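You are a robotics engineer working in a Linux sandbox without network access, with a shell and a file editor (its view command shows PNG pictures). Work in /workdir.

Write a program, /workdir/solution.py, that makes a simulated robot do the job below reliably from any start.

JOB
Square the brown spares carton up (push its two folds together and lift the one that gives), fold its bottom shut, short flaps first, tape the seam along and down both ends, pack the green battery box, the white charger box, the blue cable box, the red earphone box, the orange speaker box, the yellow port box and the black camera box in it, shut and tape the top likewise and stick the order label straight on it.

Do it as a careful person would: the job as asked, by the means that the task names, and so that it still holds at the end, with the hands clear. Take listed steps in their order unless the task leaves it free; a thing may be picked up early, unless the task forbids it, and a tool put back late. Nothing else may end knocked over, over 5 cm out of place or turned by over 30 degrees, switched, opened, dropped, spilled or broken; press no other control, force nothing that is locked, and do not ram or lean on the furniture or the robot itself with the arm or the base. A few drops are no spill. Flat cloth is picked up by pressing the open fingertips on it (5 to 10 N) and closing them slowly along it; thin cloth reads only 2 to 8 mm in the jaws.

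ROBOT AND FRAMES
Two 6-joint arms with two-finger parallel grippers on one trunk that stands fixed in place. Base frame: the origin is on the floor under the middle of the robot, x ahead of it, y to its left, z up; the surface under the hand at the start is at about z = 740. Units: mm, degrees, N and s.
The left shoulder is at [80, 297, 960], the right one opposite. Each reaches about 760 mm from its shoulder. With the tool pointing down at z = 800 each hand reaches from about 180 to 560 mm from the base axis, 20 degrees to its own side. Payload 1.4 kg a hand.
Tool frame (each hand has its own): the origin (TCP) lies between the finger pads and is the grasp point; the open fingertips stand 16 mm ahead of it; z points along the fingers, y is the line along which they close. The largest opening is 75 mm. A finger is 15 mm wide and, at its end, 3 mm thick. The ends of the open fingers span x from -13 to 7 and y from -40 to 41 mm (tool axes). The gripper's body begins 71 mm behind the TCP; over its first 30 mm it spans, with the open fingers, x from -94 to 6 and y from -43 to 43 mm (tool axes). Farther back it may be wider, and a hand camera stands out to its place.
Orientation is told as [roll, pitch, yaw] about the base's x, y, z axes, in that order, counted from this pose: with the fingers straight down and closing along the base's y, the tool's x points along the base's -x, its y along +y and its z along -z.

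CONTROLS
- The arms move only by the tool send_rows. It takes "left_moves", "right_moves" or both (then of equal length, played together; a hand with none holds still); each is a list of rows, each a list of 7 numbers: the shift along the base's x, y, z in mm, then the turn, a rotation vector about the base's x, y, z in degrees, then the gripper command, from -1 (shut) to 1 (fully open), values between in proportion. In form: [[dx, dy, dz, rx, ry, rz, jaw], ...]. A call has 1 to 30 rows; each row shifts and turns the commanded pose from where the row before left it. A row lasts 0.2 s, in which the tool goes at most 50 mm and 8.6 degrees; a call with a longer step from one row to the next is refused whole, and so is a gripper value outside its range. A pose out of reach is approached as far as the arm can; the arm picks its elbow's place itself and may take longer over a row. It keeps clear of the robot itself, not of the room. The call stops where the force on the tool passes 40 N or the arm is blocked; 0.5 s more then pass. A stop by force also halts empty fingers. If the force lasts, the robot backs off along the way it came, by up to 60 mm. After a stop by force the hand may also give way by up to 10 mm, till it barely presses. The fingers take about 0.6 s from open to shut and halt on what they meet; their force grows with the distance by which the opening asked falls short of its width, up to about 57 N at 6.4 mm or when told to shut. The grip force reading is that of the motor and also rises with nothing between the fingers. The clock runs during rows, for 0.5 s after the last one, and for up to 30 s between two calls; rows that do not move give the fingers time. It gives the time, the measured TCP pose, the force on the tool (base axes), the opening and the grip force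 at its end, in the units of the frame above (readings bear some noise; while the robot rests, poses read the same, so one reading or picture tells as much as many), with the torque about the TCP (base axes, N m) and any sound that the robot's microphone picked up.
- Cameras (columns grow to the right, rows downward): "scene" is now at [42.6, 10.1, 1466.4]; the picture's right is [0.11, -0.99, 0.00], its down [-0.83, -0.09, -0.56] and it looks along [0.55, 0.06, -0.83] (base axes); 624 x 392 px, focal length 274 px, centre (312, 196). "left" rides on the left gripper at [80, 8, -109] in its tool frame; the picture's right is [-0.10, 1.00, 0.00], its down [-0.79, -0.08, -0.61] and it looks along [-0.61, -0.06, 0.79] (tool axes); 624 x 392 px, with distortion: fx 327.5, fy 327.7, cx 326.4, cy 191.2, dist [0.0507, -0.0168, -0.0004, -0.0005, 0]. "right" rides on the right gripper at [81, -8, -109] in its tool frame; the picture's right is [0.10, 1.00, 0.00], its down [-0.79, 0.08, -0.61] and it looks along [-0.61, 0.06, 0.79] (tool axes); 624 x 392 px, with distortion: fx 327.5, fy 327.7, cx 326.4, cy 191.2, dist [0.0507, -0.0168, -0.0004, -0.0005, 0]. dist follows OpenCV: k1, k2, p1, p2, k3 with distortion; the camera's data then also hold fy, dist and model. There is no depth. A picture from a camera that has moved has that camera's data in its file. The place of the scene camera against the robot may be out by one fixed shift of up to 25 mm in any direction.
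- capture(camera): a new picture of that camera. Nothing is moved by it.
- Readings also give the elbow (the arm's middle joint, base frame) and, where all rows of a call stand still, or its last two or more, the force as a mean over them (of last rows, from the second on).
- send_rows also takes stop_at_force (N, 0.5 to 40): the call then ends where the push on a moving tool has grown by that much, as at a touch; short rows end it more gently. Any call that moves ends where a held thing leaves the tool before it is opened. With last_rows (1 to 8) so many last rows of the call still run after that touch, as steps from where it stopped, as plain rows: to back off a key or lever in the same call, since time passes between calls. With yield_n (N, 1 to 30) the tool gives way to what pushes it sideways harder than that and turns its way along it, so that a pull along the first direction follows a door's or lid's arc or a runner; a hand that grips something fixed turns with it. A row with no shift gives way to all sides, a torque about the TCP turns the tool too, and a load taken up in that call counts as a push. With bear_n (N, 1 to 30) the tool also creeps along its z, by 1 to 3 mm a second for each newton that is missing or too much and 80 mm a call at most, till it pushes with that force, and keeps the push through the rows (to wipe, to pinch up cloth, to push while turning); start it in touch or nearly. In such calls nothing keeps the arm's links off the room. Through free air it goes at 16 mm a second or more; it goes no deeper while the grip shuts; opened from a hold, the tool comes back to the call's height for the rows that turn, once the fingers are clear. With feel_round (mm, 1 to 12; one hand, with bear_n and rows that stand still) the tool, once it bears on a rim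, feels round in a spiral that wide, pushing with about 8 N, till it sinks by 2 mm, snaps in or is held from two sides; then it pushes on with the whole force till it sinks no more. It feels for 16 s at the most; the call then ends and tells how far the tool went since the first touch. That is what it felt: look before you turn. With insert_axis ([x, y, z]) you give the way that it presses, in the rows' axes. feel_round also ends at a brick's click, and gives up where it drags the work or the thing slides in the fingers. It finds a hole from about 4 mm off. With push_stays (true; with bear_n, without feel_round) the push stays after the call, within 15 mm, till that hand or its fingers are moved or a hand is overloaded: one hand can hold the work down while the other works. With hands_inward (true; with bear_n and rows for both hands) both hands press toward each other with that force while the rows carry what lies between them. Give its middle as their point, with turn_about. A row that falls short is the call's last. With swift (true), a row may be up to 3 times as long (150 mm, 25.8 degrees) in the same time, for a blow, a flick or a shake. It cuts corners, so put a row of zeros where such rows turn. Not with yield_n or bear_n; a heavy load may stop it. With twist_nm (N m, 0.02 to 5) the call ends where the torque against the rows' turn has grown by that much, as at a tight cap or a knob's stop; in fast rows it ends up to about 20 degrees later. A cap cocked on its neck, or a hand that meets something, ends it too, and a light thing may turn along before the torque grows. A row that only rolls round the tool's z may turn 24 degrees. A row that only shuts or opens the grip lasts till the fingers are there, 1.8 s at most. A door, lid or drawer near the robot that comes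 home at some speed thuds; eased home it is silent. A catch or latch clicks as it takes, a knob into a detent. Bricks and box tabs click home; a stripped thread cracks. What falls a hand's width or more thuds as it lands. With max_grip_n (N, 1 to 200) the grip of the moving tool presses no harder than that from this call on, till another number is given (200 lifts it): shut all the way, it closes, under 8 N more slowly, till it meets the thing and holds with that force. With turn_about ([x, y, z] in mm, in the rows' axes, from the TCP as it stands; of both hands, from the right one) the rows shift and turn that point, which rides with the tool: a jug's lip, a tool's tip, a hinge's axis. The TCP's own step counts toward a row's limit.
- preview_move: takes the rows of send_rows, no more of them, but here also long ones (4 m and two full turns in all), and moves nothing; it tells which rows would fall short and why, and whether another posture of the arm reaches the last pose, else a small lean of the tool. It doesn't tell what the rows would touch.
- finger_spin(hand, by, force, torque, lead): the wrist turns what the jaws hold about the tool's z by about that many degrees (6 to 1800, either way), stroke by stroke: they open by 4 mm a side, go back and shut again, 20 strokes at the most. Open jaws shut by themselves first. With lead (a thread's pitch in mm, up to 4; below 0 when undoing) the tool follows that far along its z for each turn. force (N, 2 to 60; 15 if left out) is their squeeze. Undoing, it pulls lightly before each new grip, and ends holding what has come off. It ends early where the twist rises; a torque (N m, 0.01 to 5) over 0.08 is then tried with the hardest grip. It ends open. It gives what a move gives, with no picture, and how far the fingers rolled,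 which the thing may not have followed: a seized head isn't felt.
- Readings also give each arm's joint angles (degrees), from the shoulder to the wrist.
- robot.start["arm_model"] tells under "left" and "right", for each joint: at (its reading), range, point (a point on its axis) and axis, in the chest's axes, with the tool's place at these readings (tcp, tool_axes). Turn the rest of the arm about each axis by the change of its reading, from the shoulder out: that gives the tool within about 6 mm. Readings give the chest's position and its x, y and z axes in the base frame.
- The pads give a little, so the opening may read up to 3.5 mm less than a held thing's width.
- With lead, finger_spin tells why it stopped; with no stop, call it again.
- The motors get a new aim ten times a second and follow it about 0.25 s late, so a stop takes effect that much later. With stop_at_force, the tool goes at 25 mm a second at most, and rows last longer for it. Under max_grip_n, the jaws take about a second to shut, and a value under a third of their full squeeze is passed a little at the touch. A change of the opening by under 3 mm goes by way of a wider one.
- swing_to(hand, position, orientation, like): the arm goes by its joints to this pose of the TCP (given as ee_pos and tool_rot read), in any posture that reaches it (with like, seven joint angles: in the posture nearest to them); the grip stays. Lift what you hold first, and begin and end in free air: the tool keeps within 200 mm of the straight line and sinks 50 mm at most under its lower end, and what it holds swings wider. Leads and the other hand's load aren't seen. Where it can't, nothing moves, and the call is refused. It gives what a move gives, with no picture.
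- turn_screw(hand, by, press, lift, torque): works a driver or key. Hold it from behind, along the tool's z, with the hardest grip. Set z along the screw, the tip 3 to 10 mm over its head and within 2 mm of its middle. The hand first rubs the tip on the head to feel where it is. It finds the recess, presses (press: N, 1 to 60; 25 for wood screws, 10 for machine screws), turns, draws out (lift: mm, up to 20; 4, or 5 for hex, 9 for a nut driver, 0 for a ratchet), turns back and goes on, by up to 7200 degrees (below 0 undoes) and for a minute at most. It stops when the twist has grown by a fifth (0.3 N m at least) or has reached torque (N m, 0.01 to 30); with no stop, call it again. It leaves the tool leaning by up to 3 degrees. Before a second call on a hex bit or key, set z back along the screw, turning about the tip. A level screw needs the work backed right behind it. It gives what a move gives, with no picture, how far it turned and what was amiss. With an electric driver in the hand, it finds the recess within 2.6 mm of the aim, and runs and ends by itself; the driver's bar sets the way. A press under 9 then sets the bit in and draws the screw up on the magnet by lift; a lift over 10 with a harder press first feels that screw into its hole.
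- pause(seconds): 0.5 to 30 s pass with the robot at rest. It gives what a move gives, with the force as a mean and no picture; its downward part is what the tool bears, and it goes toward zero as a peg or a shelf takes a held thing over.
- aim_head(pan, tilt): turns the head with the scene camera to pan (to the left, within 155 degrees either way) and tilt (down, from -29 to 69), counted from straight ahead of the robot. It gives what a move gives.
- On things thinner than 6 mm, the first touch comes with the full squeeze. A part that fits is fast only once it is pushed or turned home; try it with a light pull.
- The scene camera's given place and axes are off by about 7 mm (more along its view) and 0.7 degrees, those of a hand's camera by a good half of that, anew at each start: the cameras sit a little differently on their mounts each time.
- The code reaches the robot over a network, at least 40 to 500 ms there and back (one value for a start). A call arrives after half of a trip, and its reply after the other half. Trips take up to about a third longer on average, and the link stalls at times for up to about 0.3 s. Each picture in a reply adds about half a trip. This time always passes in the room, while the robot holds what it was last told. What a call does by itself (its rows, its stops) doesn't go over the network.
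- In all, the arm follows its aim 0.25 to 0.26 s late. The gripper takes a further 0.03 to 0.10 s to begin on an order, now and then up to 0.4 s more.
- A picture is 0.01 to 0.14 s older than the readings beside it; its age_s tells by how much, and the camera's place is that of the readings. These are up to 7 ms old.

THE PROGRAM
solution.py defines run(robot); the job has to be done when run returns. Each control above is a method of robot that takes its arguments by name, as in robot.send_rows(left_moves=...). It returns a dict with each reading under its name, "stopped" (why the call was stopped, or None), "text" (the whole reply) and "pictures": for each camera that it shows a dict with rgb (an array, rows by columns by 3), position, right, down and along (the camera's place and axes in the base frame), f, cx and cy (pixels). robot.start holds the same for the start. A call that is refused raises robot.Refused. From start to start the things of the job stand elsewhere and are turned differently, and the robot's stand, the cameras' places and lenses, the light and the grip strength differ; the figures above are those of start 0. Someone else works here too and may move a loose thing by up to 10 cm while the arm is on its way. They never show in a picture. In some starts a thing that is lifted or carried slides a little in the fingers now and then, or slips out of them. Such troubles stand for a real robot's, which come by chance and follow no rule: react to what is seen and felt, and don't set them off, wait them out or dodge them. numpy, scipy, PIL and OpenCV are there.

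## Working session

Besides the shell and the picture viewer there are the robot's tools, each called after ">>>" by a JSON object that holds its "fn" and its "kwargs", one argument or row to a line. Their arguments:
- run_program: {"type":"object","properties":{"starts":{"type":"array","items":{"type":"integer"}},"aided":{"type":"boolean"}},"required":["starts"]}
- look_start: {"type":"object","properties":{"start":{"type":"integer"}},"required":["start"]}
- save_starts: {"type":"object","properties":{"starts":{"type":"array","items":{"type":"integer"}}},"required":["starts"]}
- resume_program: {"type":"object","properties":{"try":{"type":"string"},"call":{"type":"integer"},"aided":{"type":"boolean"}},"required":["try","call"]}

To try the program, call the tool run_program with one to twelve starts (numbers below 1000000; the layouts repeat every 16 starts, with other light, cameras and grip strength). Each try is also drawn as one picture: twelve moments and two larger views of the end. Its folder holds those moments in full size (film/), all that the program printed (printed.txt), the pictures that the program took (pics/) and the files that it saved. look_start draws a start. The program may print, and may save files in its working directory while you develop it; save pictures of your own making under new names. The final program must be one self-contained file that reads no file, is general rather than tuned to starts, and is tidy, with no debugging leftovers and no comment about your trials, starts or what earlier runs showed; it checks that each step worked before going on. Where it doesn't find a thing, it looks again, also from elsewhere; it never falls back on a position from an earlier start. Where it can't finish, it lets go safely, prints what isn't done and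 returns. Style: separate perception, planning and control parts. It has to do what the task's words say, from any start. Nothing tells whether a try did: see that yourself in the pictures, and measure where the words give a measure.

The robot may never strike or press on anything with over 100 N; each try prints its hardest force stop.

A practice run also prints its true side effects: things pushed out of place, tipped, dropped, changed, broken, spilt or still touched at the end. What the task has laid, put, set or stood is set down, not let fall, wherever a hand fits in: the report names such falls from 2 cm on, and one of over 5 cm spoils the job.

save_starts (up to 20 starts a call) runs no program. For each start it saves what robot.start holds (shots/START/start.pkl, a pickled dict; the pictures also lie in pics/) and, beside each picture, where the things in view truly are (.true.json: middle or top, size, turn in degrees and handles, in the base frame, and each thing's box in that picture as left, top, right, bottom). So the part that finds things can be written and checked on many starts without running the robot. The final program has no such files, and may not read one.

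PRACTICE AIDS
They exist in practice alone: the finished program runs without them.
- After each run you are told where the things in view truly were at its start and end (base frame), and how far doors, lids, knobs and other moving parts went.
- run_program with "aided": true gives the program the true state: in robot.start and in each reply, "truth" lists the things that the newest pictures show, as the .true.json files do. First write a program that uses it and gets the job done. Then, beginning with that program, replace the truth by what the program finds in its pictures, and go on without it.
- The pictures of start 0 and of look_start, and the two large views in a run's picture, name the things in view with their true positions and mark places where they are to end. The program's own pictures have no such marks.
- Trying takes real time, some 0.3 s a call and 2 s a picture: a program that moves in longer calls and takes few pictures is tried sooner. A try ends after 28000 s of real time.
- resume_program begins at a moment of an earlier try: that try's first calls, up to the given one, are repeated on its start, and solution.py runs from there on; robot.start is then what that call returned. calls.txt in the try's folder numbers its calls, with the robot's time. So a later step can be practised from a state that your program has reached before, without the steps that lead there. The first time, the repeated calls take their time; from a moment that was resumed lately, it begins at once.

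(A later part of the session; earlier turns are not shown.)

```bash
cd /workdir && wc -l p/*.py && cat p/i_job.py | head -420
```

```text
   180 p/a_geometry.py
   190 p/b_robot.py
   194 p/c_things.py
   271 p/d_see.py
   235 p/e_find.py
   218 p/f_moves.py
   451 p/g_plan.py
   184 p/h_control.py
   691 p/i_job.py
  2614 total
# ======================================================================================================
# The job
# ======================================================================================================

class Worker:
    """The robot's plain skills: getting about, looking, and taking things up and putting them down."""

    HEAD_AIMS = ((-5, 58), (15, 55), (-25, 55))
    BOX_GRIP, FULL_GRIP = 30, 200

    def __init__(self, robot):
        self.rig, self.world = Rig(robot), World()
        self.arms = self.rig.arms
        self.planner = Planner(self.world, self.arms)
        self.tints, self.scene_slip = {}, Pose()
        self.taken_from = {}

    # ---- getting about

    def travel(self, rest=0, **goals):
        """Bring hands to aims through free air: together if they can, or else in the order given."""
        balls = {hand: arm.balls(arm.wanted, arm.width) for hand, arm in self.arms.items()}
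        paths = {}
        for hand, goal in goals.items():
            arm = self.arms[hand]
            if max(arm.aim.pose.gap(goal.pose)) > 0.5 or arm.aim.jaw != goal.jaw:
                paths[hand] = self.planner.route(hand, arm.wanted, goal, max(arm.width, goal.jaw), balls[OTHER[hand]])
                balls[hand] = arm.balls(paths[hand][-1], goal.jaw)
        for group in [paths] if len(paths) == 2 and self.planner.apart(paths) else [{hand: paths[hand]} for hand in paths]:
            self.rig.follow(group, {hand: goal.jaw for hand, goal in goals.items()}, rest)

    def go_alone(self, hand, goal):
        """Bring one hand to a halt at an aim, with the other at rest."""
        self.travel(3, **{OTHER[hand]: resting(OTHER[hand]), hand: goal})

    def rest(self):
        self.travel(3, **{hand: resting(hand) for hand in HANDS})

    def withdraw(self):
        """Come to rest from wherever a step broke off."""
        hands = sorted(HANDS, key=lambda hand: len(self.arms[hand].load.blocks))
        for order in (hands, hands[::-1], hands):
            try:
                return self.draw_back(order)
            except Failed as trouble:
                print(f"While drawing back, {trouble}.")
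        raise Failed("the hands cannot be drawn back")

    def draw_back(self, hands):
        """Ease off, get clear, lay down what is held where it came from, and rest."""
        for hand, arm in self.arms.items():
            if arm.load.blocks and arm.width < 5:
                arm.load = Load()
            if not arm.load.blocks and arm.aim.jaw < arm.width - 1:
                self.rig.jaws(hand, min(arm.width + 12, OPEN))
        with contextlib.suppress(Failed):
            self.rig.move(**{hand: Aim(arm.pose, arm.aim.jaw) for hand, arm in self.arms.items()})
        for hand in hands:
            arm, other = self.arms[hand], self.arms[OTHER[hand]]
            self.rig.move(speed=80, **{hand: self.planner.retreat(hand, arm.wanted, arm.aim.jaw, other.balls(other.wanted, other.width))})
        for hand in sorted(hands, key=lambda hand: len(self.arms[hand].load.blocks)):
            self.rig.anchor(hand)
            if self.arms[hand].load.blocks:
                self.put(hand, self.taken_from[hand])
            self.travel(3, **{hand: resting(hand)})

    # ---- looking

    def look(self, name):
        picture = self.rig.picture(name)
        if name in self.arms:
            arm = self.arms[name]
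            camera = HandShot(picture, name, arm.mount, arm.lead, arm.width)
            camera.pose = camera.place(arm.errors)
        else:
            camera = Camera(picture)
            camera.pose = camera.pose @ self.scene_slip
        camera.tint = self.tints.get(name, camera.tint)
        return camera.without([part for hand, arm in self.arms.items() if hand != name for part in arm.kin.parts(arm.angles, arm.width)], 7)

    def look_from_rest(self):
        self.rest()
        return [self.look(name) for name in ("scene", *HANDS)]

    def look_closely(self, hand, target, distance):
        self.go_alone(hand, self.planner.view(hand, target, distance))
        return self.look(hand)

    def look_round(self, hands=HANDS):
        """Pictures of the table, one by one as they are needed: by the head, and then from over each part of it."""
        self.rest()
        yield self.look("scene")
        for hand in hands:
            for x, y in ((-170, 330), (50, 330), (30, 60), (-200, 60)):
                yield self.look_closely(hand, self.world.table((x, y * SIDE[hand], 0)), 420)

    def calibrate(self):
        """Find the flat carton and the table, and by them the errors of the arms and the cameras."""
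        world = self.world
        self.rest()
        self.scene_slip = Pose()
        for pan, tilt in self.HEAD_AIMS:
            self.rig.aim_head(pan, tilt)
            scene = self.look("scene")
            scene.tint = self.tints["scene"] = table_tint(scene)
            ground = find_flat_carton(scene)
            if ground is not None:
                break
        else:
            raise Failed("the flat carton is not to be seen")
        scene.tint = self.tints["scene"] = tint_round(scene, ground)
        world.carton, world.table = Carton.lying(ground, Carton.FLAT), find_table(scene, ground)
        world.board = find_board(scene, world.table)
        shots = {hand: [] for hand in HANDS}
        for hand in HANDS:
            for view in self.planner.calibration_views(hand):
                self.go_alone(hand, view)
                shots[hand].append(self.look(hand))
            self.tints[hand] = card_tint(shots[hand], ground)
            for shot in shots[hand]:
                shot.tint = self.tints[hand]
        calibration = Calibration(scene, shots, ground, world.table)
        trace("calibration", [len(s) for s in shots.values()], calibration.quality, calibration)
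        if calibration.quality < 0.75:
            raise Failed("the pictures of the carton do not agree")
        ground, world.table, place, errors = calibration.unpack(calibration.x)
        world.carton, self.scene_slip = Carton.lying(ground, Carton.FLAT), calibration.first[2].inv() @ place
        for hand, arm in self.arms.items():
            arm.correct(errors[hand])

    def seek(self, what, find, hands=HANDS):
        """What find makes of the first picture round the table in which it finds anything."""
        for camera in self.look_round(hands):
            found = find(camera)
            if found:
                return found
        raise Failed(f"{what} is not to be seen")

    def seek_gun(self):
        near = self.world.table @ Pose((-100, -250, Gun.LYING))
        self.world.gun = self.seek("the tape gun", lambda camera: find_gun(
            [camera.without(self.world.carton.parts())], near, 260, range(-40, 131, 8)), HANDS[::-1])

    def seek_label(self):
        near, leaflet = self.world.table @ level(100, -300, Label.FEEDER_HIGH, -40), World.leaflet(self.world.board).corners
        self.world.feeder = self.seek("the label", lambda camera: find_label(camera.without([leaflet]), near, 160, range(-60, 61, 5)), ["right"])

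    def seek_boxes(self, names):
        def find(camera):
            self.world.boxes.update(find_boxes(camera, self.world, [name for name in names if name not in self.world.boxes]))
            return all(name in self.world.boxes for name in names)
        try:
            self.seek("a box", find)
        finally:
            self.world.missed.clear()

    def box(self, name):
        """A box on the table, which is looked for if its place is not known."""
        if name not in self.world.boxes:
            self.seek_boxes([name])
        return self.world.boxes[name]

    def see_box(self, hand, expected, reach):
        """Note where a hand's camera shows a box that is expected before it.  Returns the box, or None."""
        score, box = find_box(self.look(hand), expected, reach)
        trace("box", (score, box))
        self.world.boxes[box.name] = box
        if score < 0.4:
            del self.world.boxes[box.name]
            self.world.missed.append(expected)
        return self.world.boxes.get(box.name)

    def see_carton(self, *guesses):
        """Find the carton, which is much like one of the guesses.  Returns the pictures."""
        cameras, guesses = self.look_from_rest(), list(guesses or [self.world.carton])
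        wider = guesses + [Carton(guess.pose.moved(0, 0, turn), corner, guess.flaps).on_table()
                           for guess in guesses for turn, corner in ((0, 70), (0, 50), (55, guess.corner), (-55, guess.corner))]
        for first, tried, reach in ((0, guesses, 120), (0, wider, 200), (1, wider, 200), (2, wider, 200)):
            carton = find_carton(cameras[first:] + cameras[:first], tried, reach)
            if carton is not None:
                self.world.carton = carton
                return cameras
        raise Failed("the carton is not to be seen as it should be")

    def check_carton(self):
        """Make sure that the carton is still where it was last seen."""
        carton = find_carton([self.look("scene")], [self.world.carton], 120)
        if carton is not None and np.linalg.norm(carton.pose.p - self.world.carton.pose.p) > 15:
            raise Failed("the carton has moved")

    # ---- taking and putting

    def take(self, hand, way, width, load, grip):
        """Go down a way, grip a thing of that width at its end, and lift it."""
        self.rig.move(speed=70, rest=1, **{hand: way})
        if abs(self.rig.jaws(hand, 0.0, grip) - width) > 8:
            self.rig.jaws(hand, way[-1].jaw)
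            raise Failed(f"the {hand} hand has missed its grasp")
        trace("took", hand, width)
        self.arms[hand].load, self.taken_from[hand] = load, way
        self.rig.move(speed=90, **{hand: [way[-1].shifted(UP * 15).opened(0), way[0].opened(0)]})

    def put(self, hand, way):
        """Carry what is held to the start of a way, set it down at its end, and come back open."""
        shut = [aim.opened(0) for aim in way]
        self.travel(**{hand: shut[0]})
        self.rig.move(speed=100, **{hand: shut[1:-1] + [shut[-1].shifted(UP * 10)]})
        self.rig.move(speed=25, **{hand: shut[-1].shifted(-UP)})
        trace("put", hand)
        self.arms[hand].load = Load()
        self.rig.move(rest=3, **{hand: [shut[-1], shut[-1], way[-1]]})
        self.rig.move(speed=100, **{hand: way[-2::-1]})

    def take_box(self, name, plan):
        """Take up a box as plan(box) tells.  Returns that plan, or None if there is none."""
        for _ in range(4):
            planned = self.box(name)
            chosen = plan(planned)
            if chosen is None:
                return None
            hand, grasp, *_ = chosen
            self.go_alone(hand, reaching(planned, grasp)[0])
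            box = self.see_box(hand, planned, 30)
            if box and max(box.pose.gap(planned.pose)) < 15:
                del self.world.boxes[name]
                self.take(hand, reaching(box, grasp), box_width(box, grasp), box_load(box, grasp), self.BOX_GRIP)
                return chosen
        raise Failed(f"the {name} box is never where it was seen")

    def take_gun(self, grasp):
        """Take up the gun with the right hand."""
        self.travel(3, right=reaching_gun(self.world.gun, grasp)[0])
        cameras = [self.look(name).without(self.world.carton.parts()) for name in ("scene", "right")]
        gun = find_gun(cameras, self.world.gun, 20, (-4, 0, 4))
        moved = gun is None or max(gun.gap(self.world.gun)) > 15
        self.world.gun = None
        if moved:
            raise Failed("the gun has moved")
        self.take("right", reaching_gun(gun, grasp), Gun.HANDLE, gun_load(grasp), self.FULL_GRIP)

    def put_gun(self, grasp, place):
        self.put("right", reaching_gun(place, grasp))
        self.world.gun = place


class Job(Worker):
    """The steps of the job.  Each one checks its outcome, and can be begun again if it fails."""

    TRIES = 4

    def __init__(self, robot):
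        super().__init__(robot)
        self.work = self.gun_home = self.gun_parking = None

    def steps(self):
        def closing(end):
            return [(f"fold the short flaps of the {end}", self.fold_short), (f"turn the {end}'s seam to the gun", self.turn_seam),
                    (f"shut and tape the {end}", self.tape)]
        return [("calibrate the arms and cameras", self.calibrate), ("find the things", self.survey), ("clear the place of work", self.clear),
                ("square the carton up", self.square), ("stand the carton bottom up", partial(self.stand, -1)), *closing("bottom"),
                ("stand the carton upright", partial(self.stand, 1)),
                *[(f"pack the {name} box", partial(self.pack, name)) for name in Planner.STOWAGE], *closing("top"),
                ("stick the label on", self.label), ("put the tape gun back", lambda: self.move_gun(self.gun_home))]

    def run(self):
        steps = self.steps()
        for index, (name, step) in enumerate(steps):
            if trace("step", self, index, name): continue
            try:
                self.attempt(step)
            except Failed as trouble:
                print(f"Stopped, as {trouble}. Not done: {'; '.join(name for name, _ in steps[index:])}.")
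                return
        print("The order is packed, taped and labelled.")

    def attempt(self, step):
        for done in range(self.TRIES):
            try:
                if done and self.work is not None:
                    self.take_stock()
                return step()
            except Failed as trouble:
                trace("failed", trouble)
                self.withdraw()
                if done + 1 == self.TRIES:
                    raise

    def take_stock(self):
        """See where the carton and the gun have got to.  Long flaps that are not taped spring up."""
        carton = self.world.carton
        sprung = [carton.folded(90, 90, angle, angle) for angle in (25, 52) if carton.stands and carton.flaps[carton.upper][0] > 60]
        self.see_carton(carton, *sprung)
        self.seek_gun()

    # ---- getting ready

    def survey(self):
        self.rest()
        self.world.board = find_board(self.look("scene"), self.world.table)
        self.seek_gun()
        self.seek_label()
        self.seek_boxes(Box.SIZES)
        self.work, self.gun_home = self.planner.work_place(), self.world.gun
        self.gun_parking = self.planner.gun_parking(self.work)

    def zones(self):
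        """The room on the table that has to stay clear of boxes."""
        zones = Planner.work_zones(self.work) + [Block(self.planner.open_carton().pose, (265, 200, 200))]
        zones += [Block(block.pose, block.size + 20) for block in Gun.blocks(self.gun_parking)]
        return zones + Planner.squaring_zones(self.planner.flat_place(), self.work)

    def clear(self):
        """Move each box that would be in the way, or could not be reached once the carton stands."""
        for box in sorted(self.world.boxes.values(), key=lambda box: box.pose.p[0]):
            self.attempt(partial(self.clear_away, box.name))

    def clear_away(self, name):
        zones = self.zones()
        for _ in range(4):
            box, later = self.box(name), self.planner.foreseen(name, self.gun_parking)
            if Solids(zones).clearance(box.balls) > 0 and later.within_reach(box) or not self.shift(box, zones, later):
                return

    def shift(self, box, zones, later):
        """Put a box in a better place, or draw it nearer.  Returns whether there was any way to."""
        trace("shifting", box)
        chosen = self.take_box(box.name, lambda box: self.planner.restaging(box, zones, later))
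        if chosen:
            hand, _, place, way = chosen
            self.put(hand, way)
        else:
            chosen = self.planner.slide(self.box(box.name))
            trace("slide", chosen and chosen[::2])
            if chosen is None:
                return False
            hand, on_top, place = chosen
            box = self.box(box.name)
            self.go_alone(hand, on_top(box.top, 0, 45))
            seen = self.see_box(hand, box, 30)
            if seen and np.linalg.norm(seen.top - box.top) < 15:
                self.slide(hand, on_top, seen.top, place.top)
        self.rig.pause(0.5)
        self.see_box(hand, place, 120)
        return True

    def slide(self, hand, on_top, start, end):
        """Draw a thing over the table with the fingertips."""
        self.rig.move(speed=40, **{hand: [on_top(start, 0, 10), on_top(start, 1), on_top(start, 3), *[on_top(start, 5.5)] * 2]})
        self.rig.move(speed=40, rest=1, **{hand: on_top(end).pushing(unit(end - start) - 5.5 * UP)})
        trace("slid", hand)
        self.rig.move(speed=70, **{hand: [on_top(end), on_top(end, 0, 45)]})

    # ---- squaring and turning the carton

    def make_room(self):
        """Draw the flat carton away from the gun, if it lies too close to it."""
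        for _ in range(3):
            place = self.planner.flat_place()
            if self.world.carton.corner > 12 or place.gap(self.world.carton.ground)[0] < 1:
                return
            on_top, start, end = self.planner.carton_slide(place)
            self.go_alone("left", on_top(start, 0, 45))
            self.slide("left", on_top, start, end)
            self.see_carton()

    def square(self):
        self.make_room()
        carton = self.world.carton
        (first, last, brace, cage), rating = self.planner.squaring(carton.ground)
        trace("squaring", brace.args, cage.args, carton.ground.inv()(first.p), rating)
        if rating < -3:
            raise Failed("the hands have no room at the carton's folds")
        if carton.corner < 60:
            self.push_folds(first, last, brace, cage)
            begin, top = 95, 135
        else:
            last, begin, top = first, carton.corner - 5, 142
            self.go_alone("right", cage(last, begin, 0, 0, 0, 45))
            self.rig.move(right=cage(last, begin))
        # The card springs back, so it is bent well past square and held there.
        self.rig.move(speed=60, right=[cage(last, corner, np.interp(corner, (95, 125), (3, 0)), np.interp(corner, (100, 140), (8, 4)))
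                                       for corner in np.linspace(begin, top, 5)])
        trace("overbent", "right")
        self.rig.pause(20)
        self.rig.move(speed=60, right=[cage(last, top - back, 0, max(3 - back / 12, 0)) for back in range(10, 51, 10)]
                      + [cage(last, top - 50, 0, 0, 30, 50)])
        self.world.carton = Carton.lying(last @ first.inv() @ carton.ground, 90)
        self.see_carton(*[Carton.lying(self.world.carton.ground, corner) for corner in (90, 65, 35, Carton.FLAT)])
        if abs(self.world.carton.corner - 92) > 9:
            raise Failed("the carton does not stay square")

    def push_folds(self, first, last, brace, cage):
        """Push the flat carton's folds together, and lift the one that gives until the walls stand."""
        def squeeze(*states, ground=first, high=0.0, rest=0):
            self.rig.move(speed=50, turn=20, rest=rest, left=[brace(ground, max(corner, begin), force, 0, high) for corner, force in states],
                          right=[cage(ground, max(corner, begin), force) for corner, force in states])
            trace("squeezed", *HANDS)
        begin = self.world.carton.corner
        self.travel(2, left=brace(first, begin, 0, 8, 50), right=cage(first, begin, 0, 0, 12, 60))
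        self.check_carton()
        self.rig.move(speed=80, left=brace(first, begin, 0, 7, 12), right=cage(first, begin, 0, 0, 12, 10))
        self.rig.move(speed=30, left=brace(first, begin, 0, 3), right=cage(first, begin, 0, 0, 12))
        trace("down", *HANDS)
        squeeze((2, 3), (2, 3), (2, 6), (2, 6), rest=1)
        for hardest in (24, 31, 34):
            breaking = [(6, 10), *[(12, force) for force in (12, 16, 20, 24, 24, hardest, hardest, 24, hardest, hardest)]]
            squeeze(*[state for state in breaking + list(RISING) if state[0] >= min(begin, 50)])
            held_apart = (self.arms["left"].miss - self.arms["right"].miss) @ first.R[:, 1]
            if held_apart < -50 or max(np.linalg.norm(arm.miss) for arm in self.arms.values()) > 70:
                raise Failed("the fingers have slipped off the carton's folds")
            if held_apart < 33:
                break
        else:
            raise Failed("the carton's fold does not give")
        squeeze((60, 5))
        squeeze((60, 5), high=20)
        squeeze((70, 4), (80, 4), (95, 3.5), ground=last, high=20)
        held = cage(last, 95, 3, 8)
        self.rig.move(left=[self.arms["left"].aim, brace(last, 95, 0, 25, 40), brace(last, 95, 0, 130, 150)], right=held)
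```

```bash
cd /workdir && sed -n '421,800p' p/i_job.py
```

```text
    def stand(self, up):
        """Turn the carton over between the fingertips until its top points up (1) or down (-1)."""
        for _ in range(6):
            carton = self.world.carton
            standing = carton.pose.R[2, 2] * up > 0.5
            sheared = standing and up < 0 and abs(carton.corner - 90) > 6
            if standing and not carton.askew and not sheared:
                return
            goal = self.planner.open_carton().pose if up > 0 and carton.pose.R[2, 2] > -0.5 else self.work
            frames, hold, pinches = self.planner.turning(goal.p, standing)
            self.carry(frames, pinches, 10 if hold is TO_SQUARE else 7)
            held = frames[0][0].inv() @ carton.pose
            guesses = [carton.at(frames[-1][0] @ Pose(R=rot_y(more)) @ held).on_table() for more in (0, -90, 90)]
            self.world.carton = guesses[0]
            self.see_carton(*guesses[:2 if carton.flaps.max() < 60 else 3])
        raise Failed("the carton does not come to stand as it should")

    def carry(self, frames, pinches, force):
        """Pinch the carton by its short walls and take it through frames."""
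        def ways(*states):
            return {hand: [pinch(*state) for state in states] for hand, pinch in pinches.items()}
        first, last = frames[0], frames[-1]
        self.travel(2, **{hand: way[0] for hand, way in ways((*first, 0, 35)).items()})
        self.check_carton()
        self.rig.move(speed=35, **ways((*first, 0, 8), (*first, 0, 2), (*first, 2), (*first, 4), (*first, force), (*first, force)))
        trace("pinched", *HANDS)
        if (self.arms["right"].miss - self.arms["left"].miss) @ first[0].R[:, 1] > 30:
            raise Failed("the fingers have missed the carton's walls")
        self.rig.move(speed=80, turn=20, **ways(*[(*frame, force) for frame in frames]))
        trace("carried", *HANDS)
        self.rig.move(speed=45, **ways((*last, 2), (*last, 0, 4), (*last, 0, 35)))

    # ---- shutting and taping an end

    def fold_short(self):
        """Fold the short flaps in, well past shut, and hold them there so that they come to rest shut."""
        lid = self.world.carton.lid
        folds = self.planner.short_folds(lid)

        def ways(states):
            return {hand: [fold(lid, *state) for state in states] for hand, fold in folds.items()}
        self.travel(2, **{hand: way[0] for hand, way in ways(SHORT_FOLD).items()})
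        self.check_carton()
        self.rig.move(speed=65, **ways(SHORT_FOLD))
        trace("overbent", *HANDS)
        self.rig.pause(12)
        self.rig.move(speed=100, **ways(SHORT_RELEASE))
        standing, self.world.carton = self.world.carton, self.world.carton.folded(90, 90, 0, 0)
        self.see_carton(self.world.carton, standing)
        if self.world.carton.flaps[standing.upper][:2].min() < 60:
            raise Failed("the short flaps do not stay down")

    def turn_seam(self):
        """Draw the carton by a long flap to where the gun can be run over it."""
        for _ in range(3):
            carton = self.world.carton
            goal = Pose((*self.work.p[:2], carton.lid.p[2]), self.work.R)
            far, turn = carton.lid.gap(goal)
            if far < 25 and turn < 7:
                return
            lids = [carton.lid.toward(goal, share) for share in np.linspace(0, 1, 5)]
            grip = self.planner.flap_grip(lids)
            self.go_alone("left", grip(lids[0], 45, 50))
            self.rig.move(speed=80, left=grip(lids[0], 0, 50))
            if self.rig.jaws("left", 0.0, self.FULL_GRIP) > 0.7:
                trace("flap", "left")
                self.rig.move(speed=60, turn=20, rest=1, left=[grip(lid) for lid in lids])
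                self.world.carton = carton.at(goal @ carton.lid.inv() @ carton.pose)
            self.rig.jaws("left", 50)
            self.rig.move(left=self.arms["left"].aim.shifted(UP * 50))
            self.see_carton(self.world.carton, carton)
        raise Failed("the carton does not follow its flap")

    def move_gun(self, place, suits=lambda gun: True):
        """Lay the gun in a place, unless it already lies near it in a way that suits."""
        for _ in range(3):
            far, turn = self.world.gun.gap(place)
            if far < (20 if suits(self.world.gun) else 8) and turn < 8:
                return
            grasp, _ = self.planner.carry_grasp([self.world.gun, place])
            self.take_gun(grasp)
            self.put_gun(grasp, place)
            self.seek_gun()
        raise Failed("the gun does not come to lie in its place")

    def fold_long(self, lid):
        """Fold both long flaps down, and leave the left hand holding them."""
        folds, begin = self.planner.long_folds(lid), np.clip(self.world.carton.flaps[self.world.carton.upper][2:].min() - 5, 0, 75)
        self.travel(2, **{hand: fold(lid, 0, 0, 40) for hand, fold in folds.items()})
        self.check_carton()
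        self.rig.move(speed=60, **{hand: [fold(lid, begin / 2, 0, 20), fold(lid, begin, 0, 8)] for hand, fold in folds.items()})
        forces = dict.fromkeys(HANDS, 4.0)
        for angle in [angle for angle in (8, 20, 35, 50, 65, 80, 90, 90, 90) if angle > begin]:
            self.rig.move(speed=50, **{hand: fold(lid, angle, forces[hand], 4) for hand, fold in folds.items()})
            trace("long", angle, *HANDS)
            if angle == 90 and max(arm.miss[2] for arm in self.arms.values()) < 10:
                break
            forces = {hand: np.clip(forces[hand] + 0.8 * arm.lacking(unit(arm.aim.push)), 2, 10) for hand, arm in self.arms.items()}
        else:
            raise Failed("the long flaps do not go down")
        self.world.carton = self.world.carton.folded(90, 90, 90, 90)
        straddle = partial(straddling, folds["left"].args[-1], lid)
        self.rig.move(speed=40, rest=2, left=[straddle(*state) for state in STRADDLE])
        off = self.arms["right"].aim.pushing((0, 0, 0))
        self.rig.move(speed=80, right=[off, off.shifted(lid.R @ (0, -60, 40))])
        trace("held", "left")

    def tape(self):
        carton, lid = self.world.carton, self.world.carton.lid
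        if carton.flaps[carton.upper].min() > 80 and self.is_taped():
            return
        self.move_gun(self.gun_parking, lambda gun: self.planner.tape_grasp(lid, gun)[1] > 0)
        grasp, _ = self.planner.tape_grasp(lid, self.world.gun)
        steady, _ = self.planner.steady(lid, grasp)
        trace("taping", self.planner.tape_grasp(lid, self.world.gun)[1], grasp.R[0, 2], self.planner.steady(lid, grasp)[1], steady.args[:2])

        def stroke(states):
            return [taping(grasp, lid, *state) for state in states]
        self.fold_long(lid)
        self.take_gun(grasp)
        self.tape_far_end(lid, stroke)
        self.tape_seam(lid, stroke, steady)
        self.travel(left=resting("left"))
        self.put_gun(grasp, self.gun_parking)
        if not self.is_taped():
            raise Failed("the tape does not cover the seam and both ends")

    def is_taped(self):
        """Whether the tape shows along the seam and down both ends."""
        cameras, lid = self.see_carton(), self.world.carton.lid
        end = Carton.LONG / 2 + Carton.CARD
        self.go_alone("right", self.planner.view_from("right", lid((end, 0, -25)), 300, lid.R[:, 0], 53))
        lines = ((cameras, (-115, 0, 0), (115, 0, 0)), (cameras[:2], (-end, 0, -8), (-end, 0, -34)),
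                 ([self.look("right")], (end, 0, -10), (end, 0, -34)))
        shares = [max(tape_share(camera, lid, *line) for camera in seen_by) for seen_by, *line in lines]
        trace("taped", shares)
        return min(shares) > 0.84

    def tape_far_end(self, lid, stroke):
        """Stick the tape to the far wall, against the left hand's hold, and roll it up and over the edge."""
        hold, right = self.arms["left"].aim, self.arms["right"]

        def holding(*pushes):
            return [hold.pushing(hold.push + lid.R[:, 0] * push) for push in pushes]
        self.travel(right=stroke(TAPE_APPROACH)[0])
        self.rig.move(speed=60, right=stroke(TAPE_APPROACH))
        trace("stroke", lid, "near")
        self.rig.listen()
        self.rig.move(speed=35, rest=2, right=stroke(TAPE_STICK), left=holding(0, 1, 2, 3))
        trace("stroke", lid, "stuck")
        at_wall = right.point
        self.rig.move(speed=35, right=stroke(TAPE_UP[:1]))
        heard = self.rig.listen()
        if "rip" not in heard + self.roll(35, right=stroke(TAPE_UP[1:]), left=holding(3, 2, 1, 0)):
            raise Failed("the tape has not taken on the carton")
        trace("stroke", lid, "up")
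        # Pressed down, the roller would catch on the flaps' ends; but the tape tears if it is drawn far without pressure.
        for along, high, lean in TAPE_OVER:
            self.roll(35, right=stroke([(along, high, lean)]))
            trace("stroke", lid, "over")
            if (at_wall - right.point) @ lid.R[:, 0] > 24:
                break
        else:
            raise Failed("the gun does not get over the carton's edge")
        for landing in ([(along, 10, lean, 0, -push) for push in (0, 1, 3, 6, 7)], TAPE_BACK):
            if "rip" in self.roll(35, right=stroke([*landing, *TAPE_ON])):
                return
            trace("stroke", lid, "dry")
        raise Failed("the tape has not taken on the flaps")

    def tape_seam(self, lid, stroke, steady):
        """With the flaps held by the tape, take the left hand aside, roll along the seam and down the near wall, and cut."""
        hold = self.arms["left"].aim
        aside = [hold.pushing(-UP * 3), hold.shifted(lid.R @ (-5, 0, 12)), hold.shifted(lid.R @ (-20, 80, 20)),
                 steady().shifted(lid.R @ (-40, 40, 25)), steady().shifted(UP * 12)]
        trace("stroke", lid, "on")
        self.rig.move(speed=100, left=aside)
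        self.rig.move(speed=40, left=[steady(2), steady(6), steady(10)])
        self.roll(60, right=stroke(TAPE_ALONG))
        trace("stroke", lid, "along")
        self.roll(30, right=stroke(TAPE_ROUND), left=[steady(14, -push) for push in (0, 0, 0, 0, 1, 2, 3)])
        trace("stroke", lid, "round")
        self.rig.move(speed=35, right=stroke(TAPE_DOWN))
        trace("stroke", lid, "down")
        self.rig.listen()
        for aim in stroke(TAPE_CUT):
            self.rig.move(turn=15, right=aim)
            if "snap" in self.rig.listen():
                break
        trace("stroke", lid, "cut")
        self.rig.move(speed=50, right=stroke(TAPE_LEAVE), left=steady(14))
        self.rig.move(speed=80, left=[steady(), *aside[:2:-1]])

    def roll(self, speed, **ways):
        """A move during which the tape has to stay whole.  Returns what is heard."""
        self.rig.move(speed=speed, **ways)
        heard = self.rig.listen()
        if "snap" in heard:
            raise Failed("the tape has torn")
        return heard

    # ---- packing and labelling

    def pack(self, name):
        if name not in self.world.boxes and self.see_packed("left", name):
            return
        for _ in range(6):
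            chosen = self.take_box(name, self.planner.packing)
            if chosen or not (self.shift(self.box(name), [], self.planner) or self.unblock(self.box(name))):
                break
        if chosen is None:
            raise Failed(f"the {name} box cannot be taken as it lies")
        hand, _, place, way = chosen
        self.check_carton()
        self.put(hand, way)
        if not self.see_packed(hand, name, place):
            raise Failed(f"the {name} box is not in the carton")

    def unblock(self, box):
        """Move one of the boxes that lie in front of or beside a box.  Returns whether there was any way to."""
        zones = [self.planner.lane(box), Block(box.pose, box.size + 70)]
        others = [other for other in self.world.boxes.values() if other is not box and Solids(zones).clearance(other.balls) < 0]
        return any(self.shift(other, zones, self.planner) for other in sorted(others, key=lambda other: other.pose.p[0]))

    def see_packed(self, hand, name, place=None):
        """Look into the carton for a box, which may have been put in a place there.  Returns whether it is in."""
        lid = self.world.carton.lid
        expected = place or Box(name, lid.shifted(-UP * 80))
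        self.go_alone(hand, self.planner.view_from(hand, expected.pose.p, 370, unit(lid.p + UP * 250 - expected.pose.p), 0))
        score, box = find_packed(self.look(hand), lid, expected, [] if place else self.world.packed.values())
        trace("packed", (score, box), lid.inv()(box.pose.p))
        in_place = place is not None and np.linalg.norm(place.pose.p - box.pose.p) < 12
        if score > (0.4 if in_place else 0.53):
            self.world.packed[name] = box.at(lid.inv() @ (place if in_place else box).pose)
        return name in self.world.packed

    def label(self):
        label = find_label(self.look_closely("right", self.world.feeder.p, 300), self.world.feeder, 110, range(-30, 31, 3))
        if label is None:
            raise Failed("the label is not on its feeder")
        self.world.feeder = label
        place, hold, dab = self.planner.label_moves(self.world.carton.lid)

        def way(frame, states):
            return [hold(frame, *state) for state in states]
        self.travel(right=way(label, LABEL_APPROACH)[0])
        self.rig.move(speed=80, right=way(label, LABEL_APPROACH[:2]))
        self.rig.move(speed=30, rest=1, right=way(label, LABEL_APPROACH[2:]))
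        trace("round label", "right")
        self.rig.move(rest=3, right=way(label, LABEL_LIFT[:1]))
        self.rig.move(speed=80, right=way(label, LABEL_LIFT))
        self.travel(2, right=way(place, LABEL_LAY)[0], left=dab(45, 60, 60))
        self.check_carton()
        self.rig.move(speed=40, right=way(place, LABEL_LAY))
        self.rig.move(speed=50, rest=2, left=[dab(42, 0, 22), dab(42, 0, 1), dab(42, 0, 0, 5)])
        leaving = way(place, LABEL_LEAVE)
        self.rig.move(speed=40, rest=3, right=[leaving[0].opened(0), leaving[0]])
        self.rig.move(speed=30, right=leaving)
        self.travel(right=resting("right"))
        last = (42, 0)
        for spot in LABEL_DABS:
            self.rig.move(speed=70, rest=1, left=[dab(*last), dab(*last, 12), dab(*spot, 12), dab(*spot), dab(*spot, 0, 5)])
            last = spot
        self.rig.move(speed=70, left=[dab(*last), dab(*last, 60)])
        stuck = find_label(self.see_carton()[0], place, 40, range(-30, 31, 3))
        if stuck is None or abs(wrap(stuck.yaw - self.world.carton.lid.yaw, 180)) > 8:
            raise Failed("the label does not lie straight on the carton")


def run(robot):
    Job(robot).run()
```

```bash
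cd /workdir && sed -n '1,230p' p/g_plan.py
```

```text
# ======================================================================================================
# Planning: choosing postures, places and routes
# ======================================================================================================

def gun_load(grasp):
    return Load(Gun.WEIGHT, grasp.inv()(Gun.MASS_CENTRE), Gun.blocks(grasp.inv()))


def box_load(box, grasp):
    return Load(0.6, grasp.inv().p, [box.at(grasp.inv())])


def best_of(choices, rate, enough=9.0):
    """The first choice that rates high enough, or else the best one; and its rating."""
    best = (None, -np.inf)
    for choice in choices:
        rating = rate(choice)
        if rating > best[1]:
            best = (choice, rating)
        if rating >= enough:
            break
    return best


class Planner:
    """Chooses how each move is made, so that the joints reach and nothing is hit."""

    # For each box, in the order of packing: its possible places across the carton, and what it goes on.
    STOWAGE = {"green": ((30,), "end"), "blue": ((-31, 30), "end"), "yellow": ((-28, 28), "end"), "red": ((34,), "floor"),
               "white": ((-28,), "floor"), "black": ((34,), "red"), "orange": ((-28,), "white")}
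    ROUTE_ROOM = 25.0

    def __init__(self, world, arms):
        self.world, self.arms = world, arms

    # ---- rating

    def judge(self, touched=(), ignored=(), extra=()):
        """A function that tells how much room (mm) or joint travel (degrees), whichever is less, aims leave a hand.

        The fingers may touch the table and the things named in touched.
        """
        for_fingers = Solids(self.world.obstacles("table", *touched, *ignored) + list(extra))
        for_body, for_guard = Solids(self.world.obstacles(*ignored) + list(extra)), Solids([World.PLATE])

        def ease(hand, aims, load=Load()):
            kin = self.arms[hand].kin
            postures = [kin.inverse(aim.pose) for aim in aims]
            margin = min(kin.margin(q) for q in postures) - 1
            if margin < 0:
                return margin - 20
            balls = [np.vstack([kin.balls(q, aim.jaw), carried(aim.pose, load.balls)]) for q, aim in zip(postures, aims)]
            return min(margin, for_fingers.clearance(np.vstack([b[:FINGER_BALLS] for b in balls])),
                       for_body.clearance(np.vstack([b[FINGER_BALLS:] for b in balls])),
                       for_guard.clearance(np.vstack([carried(aim.pose, GUARD) for aim in aims])) - 3)
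        return ease

    def choose(self, hand, move, choices, states, ease=None):
        """A move with its first arguments bound to the choice that suits all of the states."""
        ease = ease or self.judge(ignored=["carton"])
        choice, rating = best_of(choices, lambda choice: ease(hand, [move(*choice, *state) for state in states]))
        trace("choose", hand, getattr(move, "func", move).__name__, choice, rating)
        if rating < 0:
            raise Failed(f"the {hand} hand has no room for its move")
        return partial(move, *choice)

    # ---- routes

    def route(self, hand, start, goal, jaw, other):
        """Postures that lead a hand from one posture to an aim, clear of the things and of the other arm's balls."""
        arm = self.arms[hand]
        end = arm.kin.inverse(goal.pose)
        if arm.kin.margin(end) < -2:
            raise Failed(f"the {hand} hand cannot reach {goal.pose.p.round()}")
        solids = Solids(self.world.obstacles())

        def room(q):
            balls = arm.balls(q, jaw)
            return min(solids.clearance(balls), between(balls, other) - 10)

        first, last = room(start) - 3, room(end) - 3

        def spare(path):
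            worst = 0.0
            for index in sorted(range(1, len(path) - 1), key=lambda index: index % 4):
                worst = min(worst, room(path[index]) - min(self.ROUTE_ROOM, first + 3 * index, last + 3 * (len(path) - 1 - index)))
                if worst < -20:
                    break
            return worst

        path, rating = best_of((self.spaced(arm.kin, [start, *vias, end]) for vias in self.detours(hand, start, end)), spare, -1.0)
        if rating < -1: trace("route", hand, rating)
        if rating < -15:
            raise Failed(f"the {hand} hand finds no clear way to {goal.pose.p.round()}")
        return path

    def raised(self, hand, q, by):
        """A posture with the hand about so much higher."""
        kin = self.arms[hand].kin
        above = kin.inverse(kin.forward(q).shifted(UP * by))
        return above if kin.margin(above) > 2 else np.clip(q - vec(0, by / 12, by / 8, 0, 0, 0), kin.LOW + 25 * np.eye(6)[2], kin.HIGH)

    def detours(self, hand, start, end):
        """Lists of postures to go by, the plainest first."""
        kin, raised = self.arms[hand].kin, partial(self.raised, hand)
        yield []
        for by in (60, 130, 220):
            yield from ([raised((start + end) / 2, by)], [raised(start, by)], [raised(end, by)], [raised(start, by), raised(end, by)])
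        rest = kin.inverse(resting(hand).pose)
        for by in (60, 150):
            yield [raised(start, by), rest, raised(end, by)]
        chance = np.random.default_rng(0)
        for _ in range(60):
            yield [np.clip(raised(q, 80) + chance.normal(size=6) * (20, 10, 15, 25, 25, 20), kin.LOW + 25, kin.HIGH - 5) for q in (start, end)]

    @staticmethod
    def spaced(kin, corners):
        """Postures along straight lines between the given ones, half a row apart at full speed."""
        path = [corners[0]]
        for a, b in zip(corners, corners[1:]):
            poses = [kin.forward(q) for q in np.linspace(a, b, 4)]
            far, turn = np.max([one.gap(two) for one, two in zip(poses, poses[1:])], axis=0) * 3
            path += list(np.linspace(a, b, 2 + int(max(far / 22, turn / 3.9, np.abs(b - a).max() / 4)))[1:])

    def apart(self, paths):
        """Whether both arms can go their ways at the same time."""
        return all(between(*[self.arms[hand].balls(path[round(share * (len(path) - 1))], OPEN) for hand, path in paths.items()]) > 30
                   for share in np.linspace(0.05, 0.95, 14))

    # ---- looking

    def view(self, hand, target, distance):
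        heading = self.heading(hand, target)
        choices = [(0, pitch, heading + turn, distance + farther)
                   for farther in (0, 60, 120) for pitch in (15, 5, -5, -15, -25, -35) for turn in (0, -40, 40)]
        return self.choose(hand, viewing, choices, [(target,)], lambda *way: self.judge()(*way) / 2)(target)

    def view_from(self, hand, target, distance, direction, angle):
        """A sideways hand's view of a target, from about an angle off a direction."""
        def off(choice):
            return abs(math.degrees(math.acos(unit(viewing(*choice, target).pose(EYE) - target) @ direction)) - angle)
        side = SIDE[hand]
        choices = [(side * roll, pitch, -side * yaw, distance)
                   for roll in range(-30, 61, 15) for pitch in range(-60, 31, 15) for yaw in range(60, 136, 15)]
        return self.choose(hand, viewing, sorted(choices, key=off), [(target,)], lambda *way: self.judge()(*way) / 2)(target)

    def calibration_views(self, hand):
        """Views of the flat carton from postures that differ widely in every joint."""
        side, ease, views = SIDE[hand], self.judge(), []
        for roll, pitch, yaw, distance, aside in ((-35, 10, 0, 340, 60), (-50, 30, 50, 360, 0), (-10, -20, 55, 300, 80),
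                                                  (10, 50, 90, 300, 80), (25, 40, -110, 300, 80), (10, -20, -110, 300, 80)):
            target = self.world.carton.pose.p + (0, side * aside, 0)
            nudges = sorted(itertools.product((0, -12, 12), (0, -12, 12), (0, -15, 15)), key=np.count_nonzero)
            view, rating = best_of((viewing(side * roll + a, pitch + b, side * yaw + c, distance, target) for a, b, c in nudges),
                                   lambda aim: ease(hand, [aim, aim.shifted(-UP * 25)]), 5.0)
            if rating > 1:
                views.append(view)
        return views

    @staticmethod
    def nearer(point):
        return "left" if point[1] > 0 else "right"

    def heading(self, hand, point):
        return atan2(*(point - self.arms[hand].kin.base)[1::-1])

    # ---- the carton

    def work_place(self):
        """The level frame on the table where the carton is worked on, with x along the seam as it is taped."""
        table = self.world.table.p
        x, y = max(420, table[0] - World.TABLE_SIZE[0] / 2 + 140), np.clip(table[1] + 55, -20, 20)
        ease = self.judge(ignored=["carton", "gun", *Box.SIZES])
        heading, grasp = np.interp(x, (420, 490), (-27, -36)), gun_grasp(20, 180)
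        nudges = sorted(itertools.product((0, -12, 15), (0, -15, -30), (0, 4, -4, 8)), key=np.count_nonzero)
        place, rating = best_of((level(x + dx, y + dy, TABLE, heading + turn) for dx, dy, turn in nudges), lambda place: min(
            min(self.stroke_ease(lid, grasp, ease), self.steady(lid, grasp, ease)[1]) for lid in self.lids(place)))
        trace("work", place.p, place.yaw, rating)
        return place

    def open_carton(self):
        """The carton as it is to stand for packing: near the table's edge, where the hands reach down into it."""
        x = max(370, self.world.table.p[0] - World.TABLE_SIZE[0] / 2 + 95)
        return Carton(level(x, -20, TABLE + Carton.LID, 90), flaps=(0, 0, 0, 0, 90, 90, 90, 90))

    @staticmethod
    def lids(work):
        """The carton's upper end at the place of work: upright, and standing on its top flaps."""
        return [work.shifted(UP * (2 * Carton.LID + flaps)) for flaps in (0, Carton.FLAP)]

    def squaring(self, ground, ignored=()):
        """The frame between the places where the folds are pushed, that frame once the walls stand and both hands' moves; and their rating."""
        ease = self.judge(ignored=["carton", *ignored])
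        shift = np.clip(ground.p[1] + 20, 0, 70)

        def rated(along):
            first = ground @ Pose((along, 0, 0))
            last = first @ Pose((0, -shift, 0))
            left = best_of((-10, -25, -35, -45), lambda pitch: ease("left", [
                bracing(pitch, first, 2, 0, 8, 50), bracing(pitch, first, 2, 0, 5), bracing(pitch, first, 2, 0, -25),
                bracing(pitch, last, 95, 0, 0, 20), bracing(pitch, last, 95, 0, 130, 150)]))
            right = best_of(itertools.product((-20, -32, -42), (24, 18)), lambda choice: ease("right", [
                caging(*choice, first, 2, 0, 0, 12, 60), caging(*choice, first, 2, 0, 0, 12), caging(*choice, first, 60),
                caging(*choice, last, 95), caging(*choice, last, 140)]))
            return (first, last, partial(bracing, left[0]), partial(caging, *right[0])), min(left[1], right[1])
        return best_of(map(rated, (0, -12, 25)), lambda plan: plan[1], 6.0)[0]

    def flat_place(self):
        """Where the flat carton has to lie to leave the right hand room beside the gun."""
        places = (self.world.carton.ground @ Pose((0, aside, 0)) for aside in (0, 20, 35, 50, 65))
        return best_of(places, lambda ground: self.squaring(ground, Box.SIZES)[1], 4.0)[0]

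    def carton_slide(self, ground):
        """The left hand's move that draws the flat carton to a place, and the points on it where that begins and ends."""
        points = [frame((0, 60, 12)) for frame in (self.world.carton.ground, ground @ Pose((0, 8, 0)))]
        postures = [(from_rpy(-25, pitch, 0),) for pitch in (0, -12, -25, -40)]
        return self.choose("left", sliding, postures, [(point, 0, high) for point in points for high in (0, 45)]), *points

    def turning(self, goal, standing):
        """The carton's frames, the hold and the hands' moves that turn it over toward a place, or press it square if it is standing.

        A carton that lies askew, or leaves the hands no room for that, is swivelled there instead.
        """
        carton = self.world.carton
        if not carton.askew:
            hold = TO_SQUARE if standing else TO_TIP if carton.stands else TO_RAISE
            frames = (swivelling if standing else tumbling)(carton, goal)
            with contextlib.suppress(Failed):
                return frames, hold, self.pinches(frames, hold)
```

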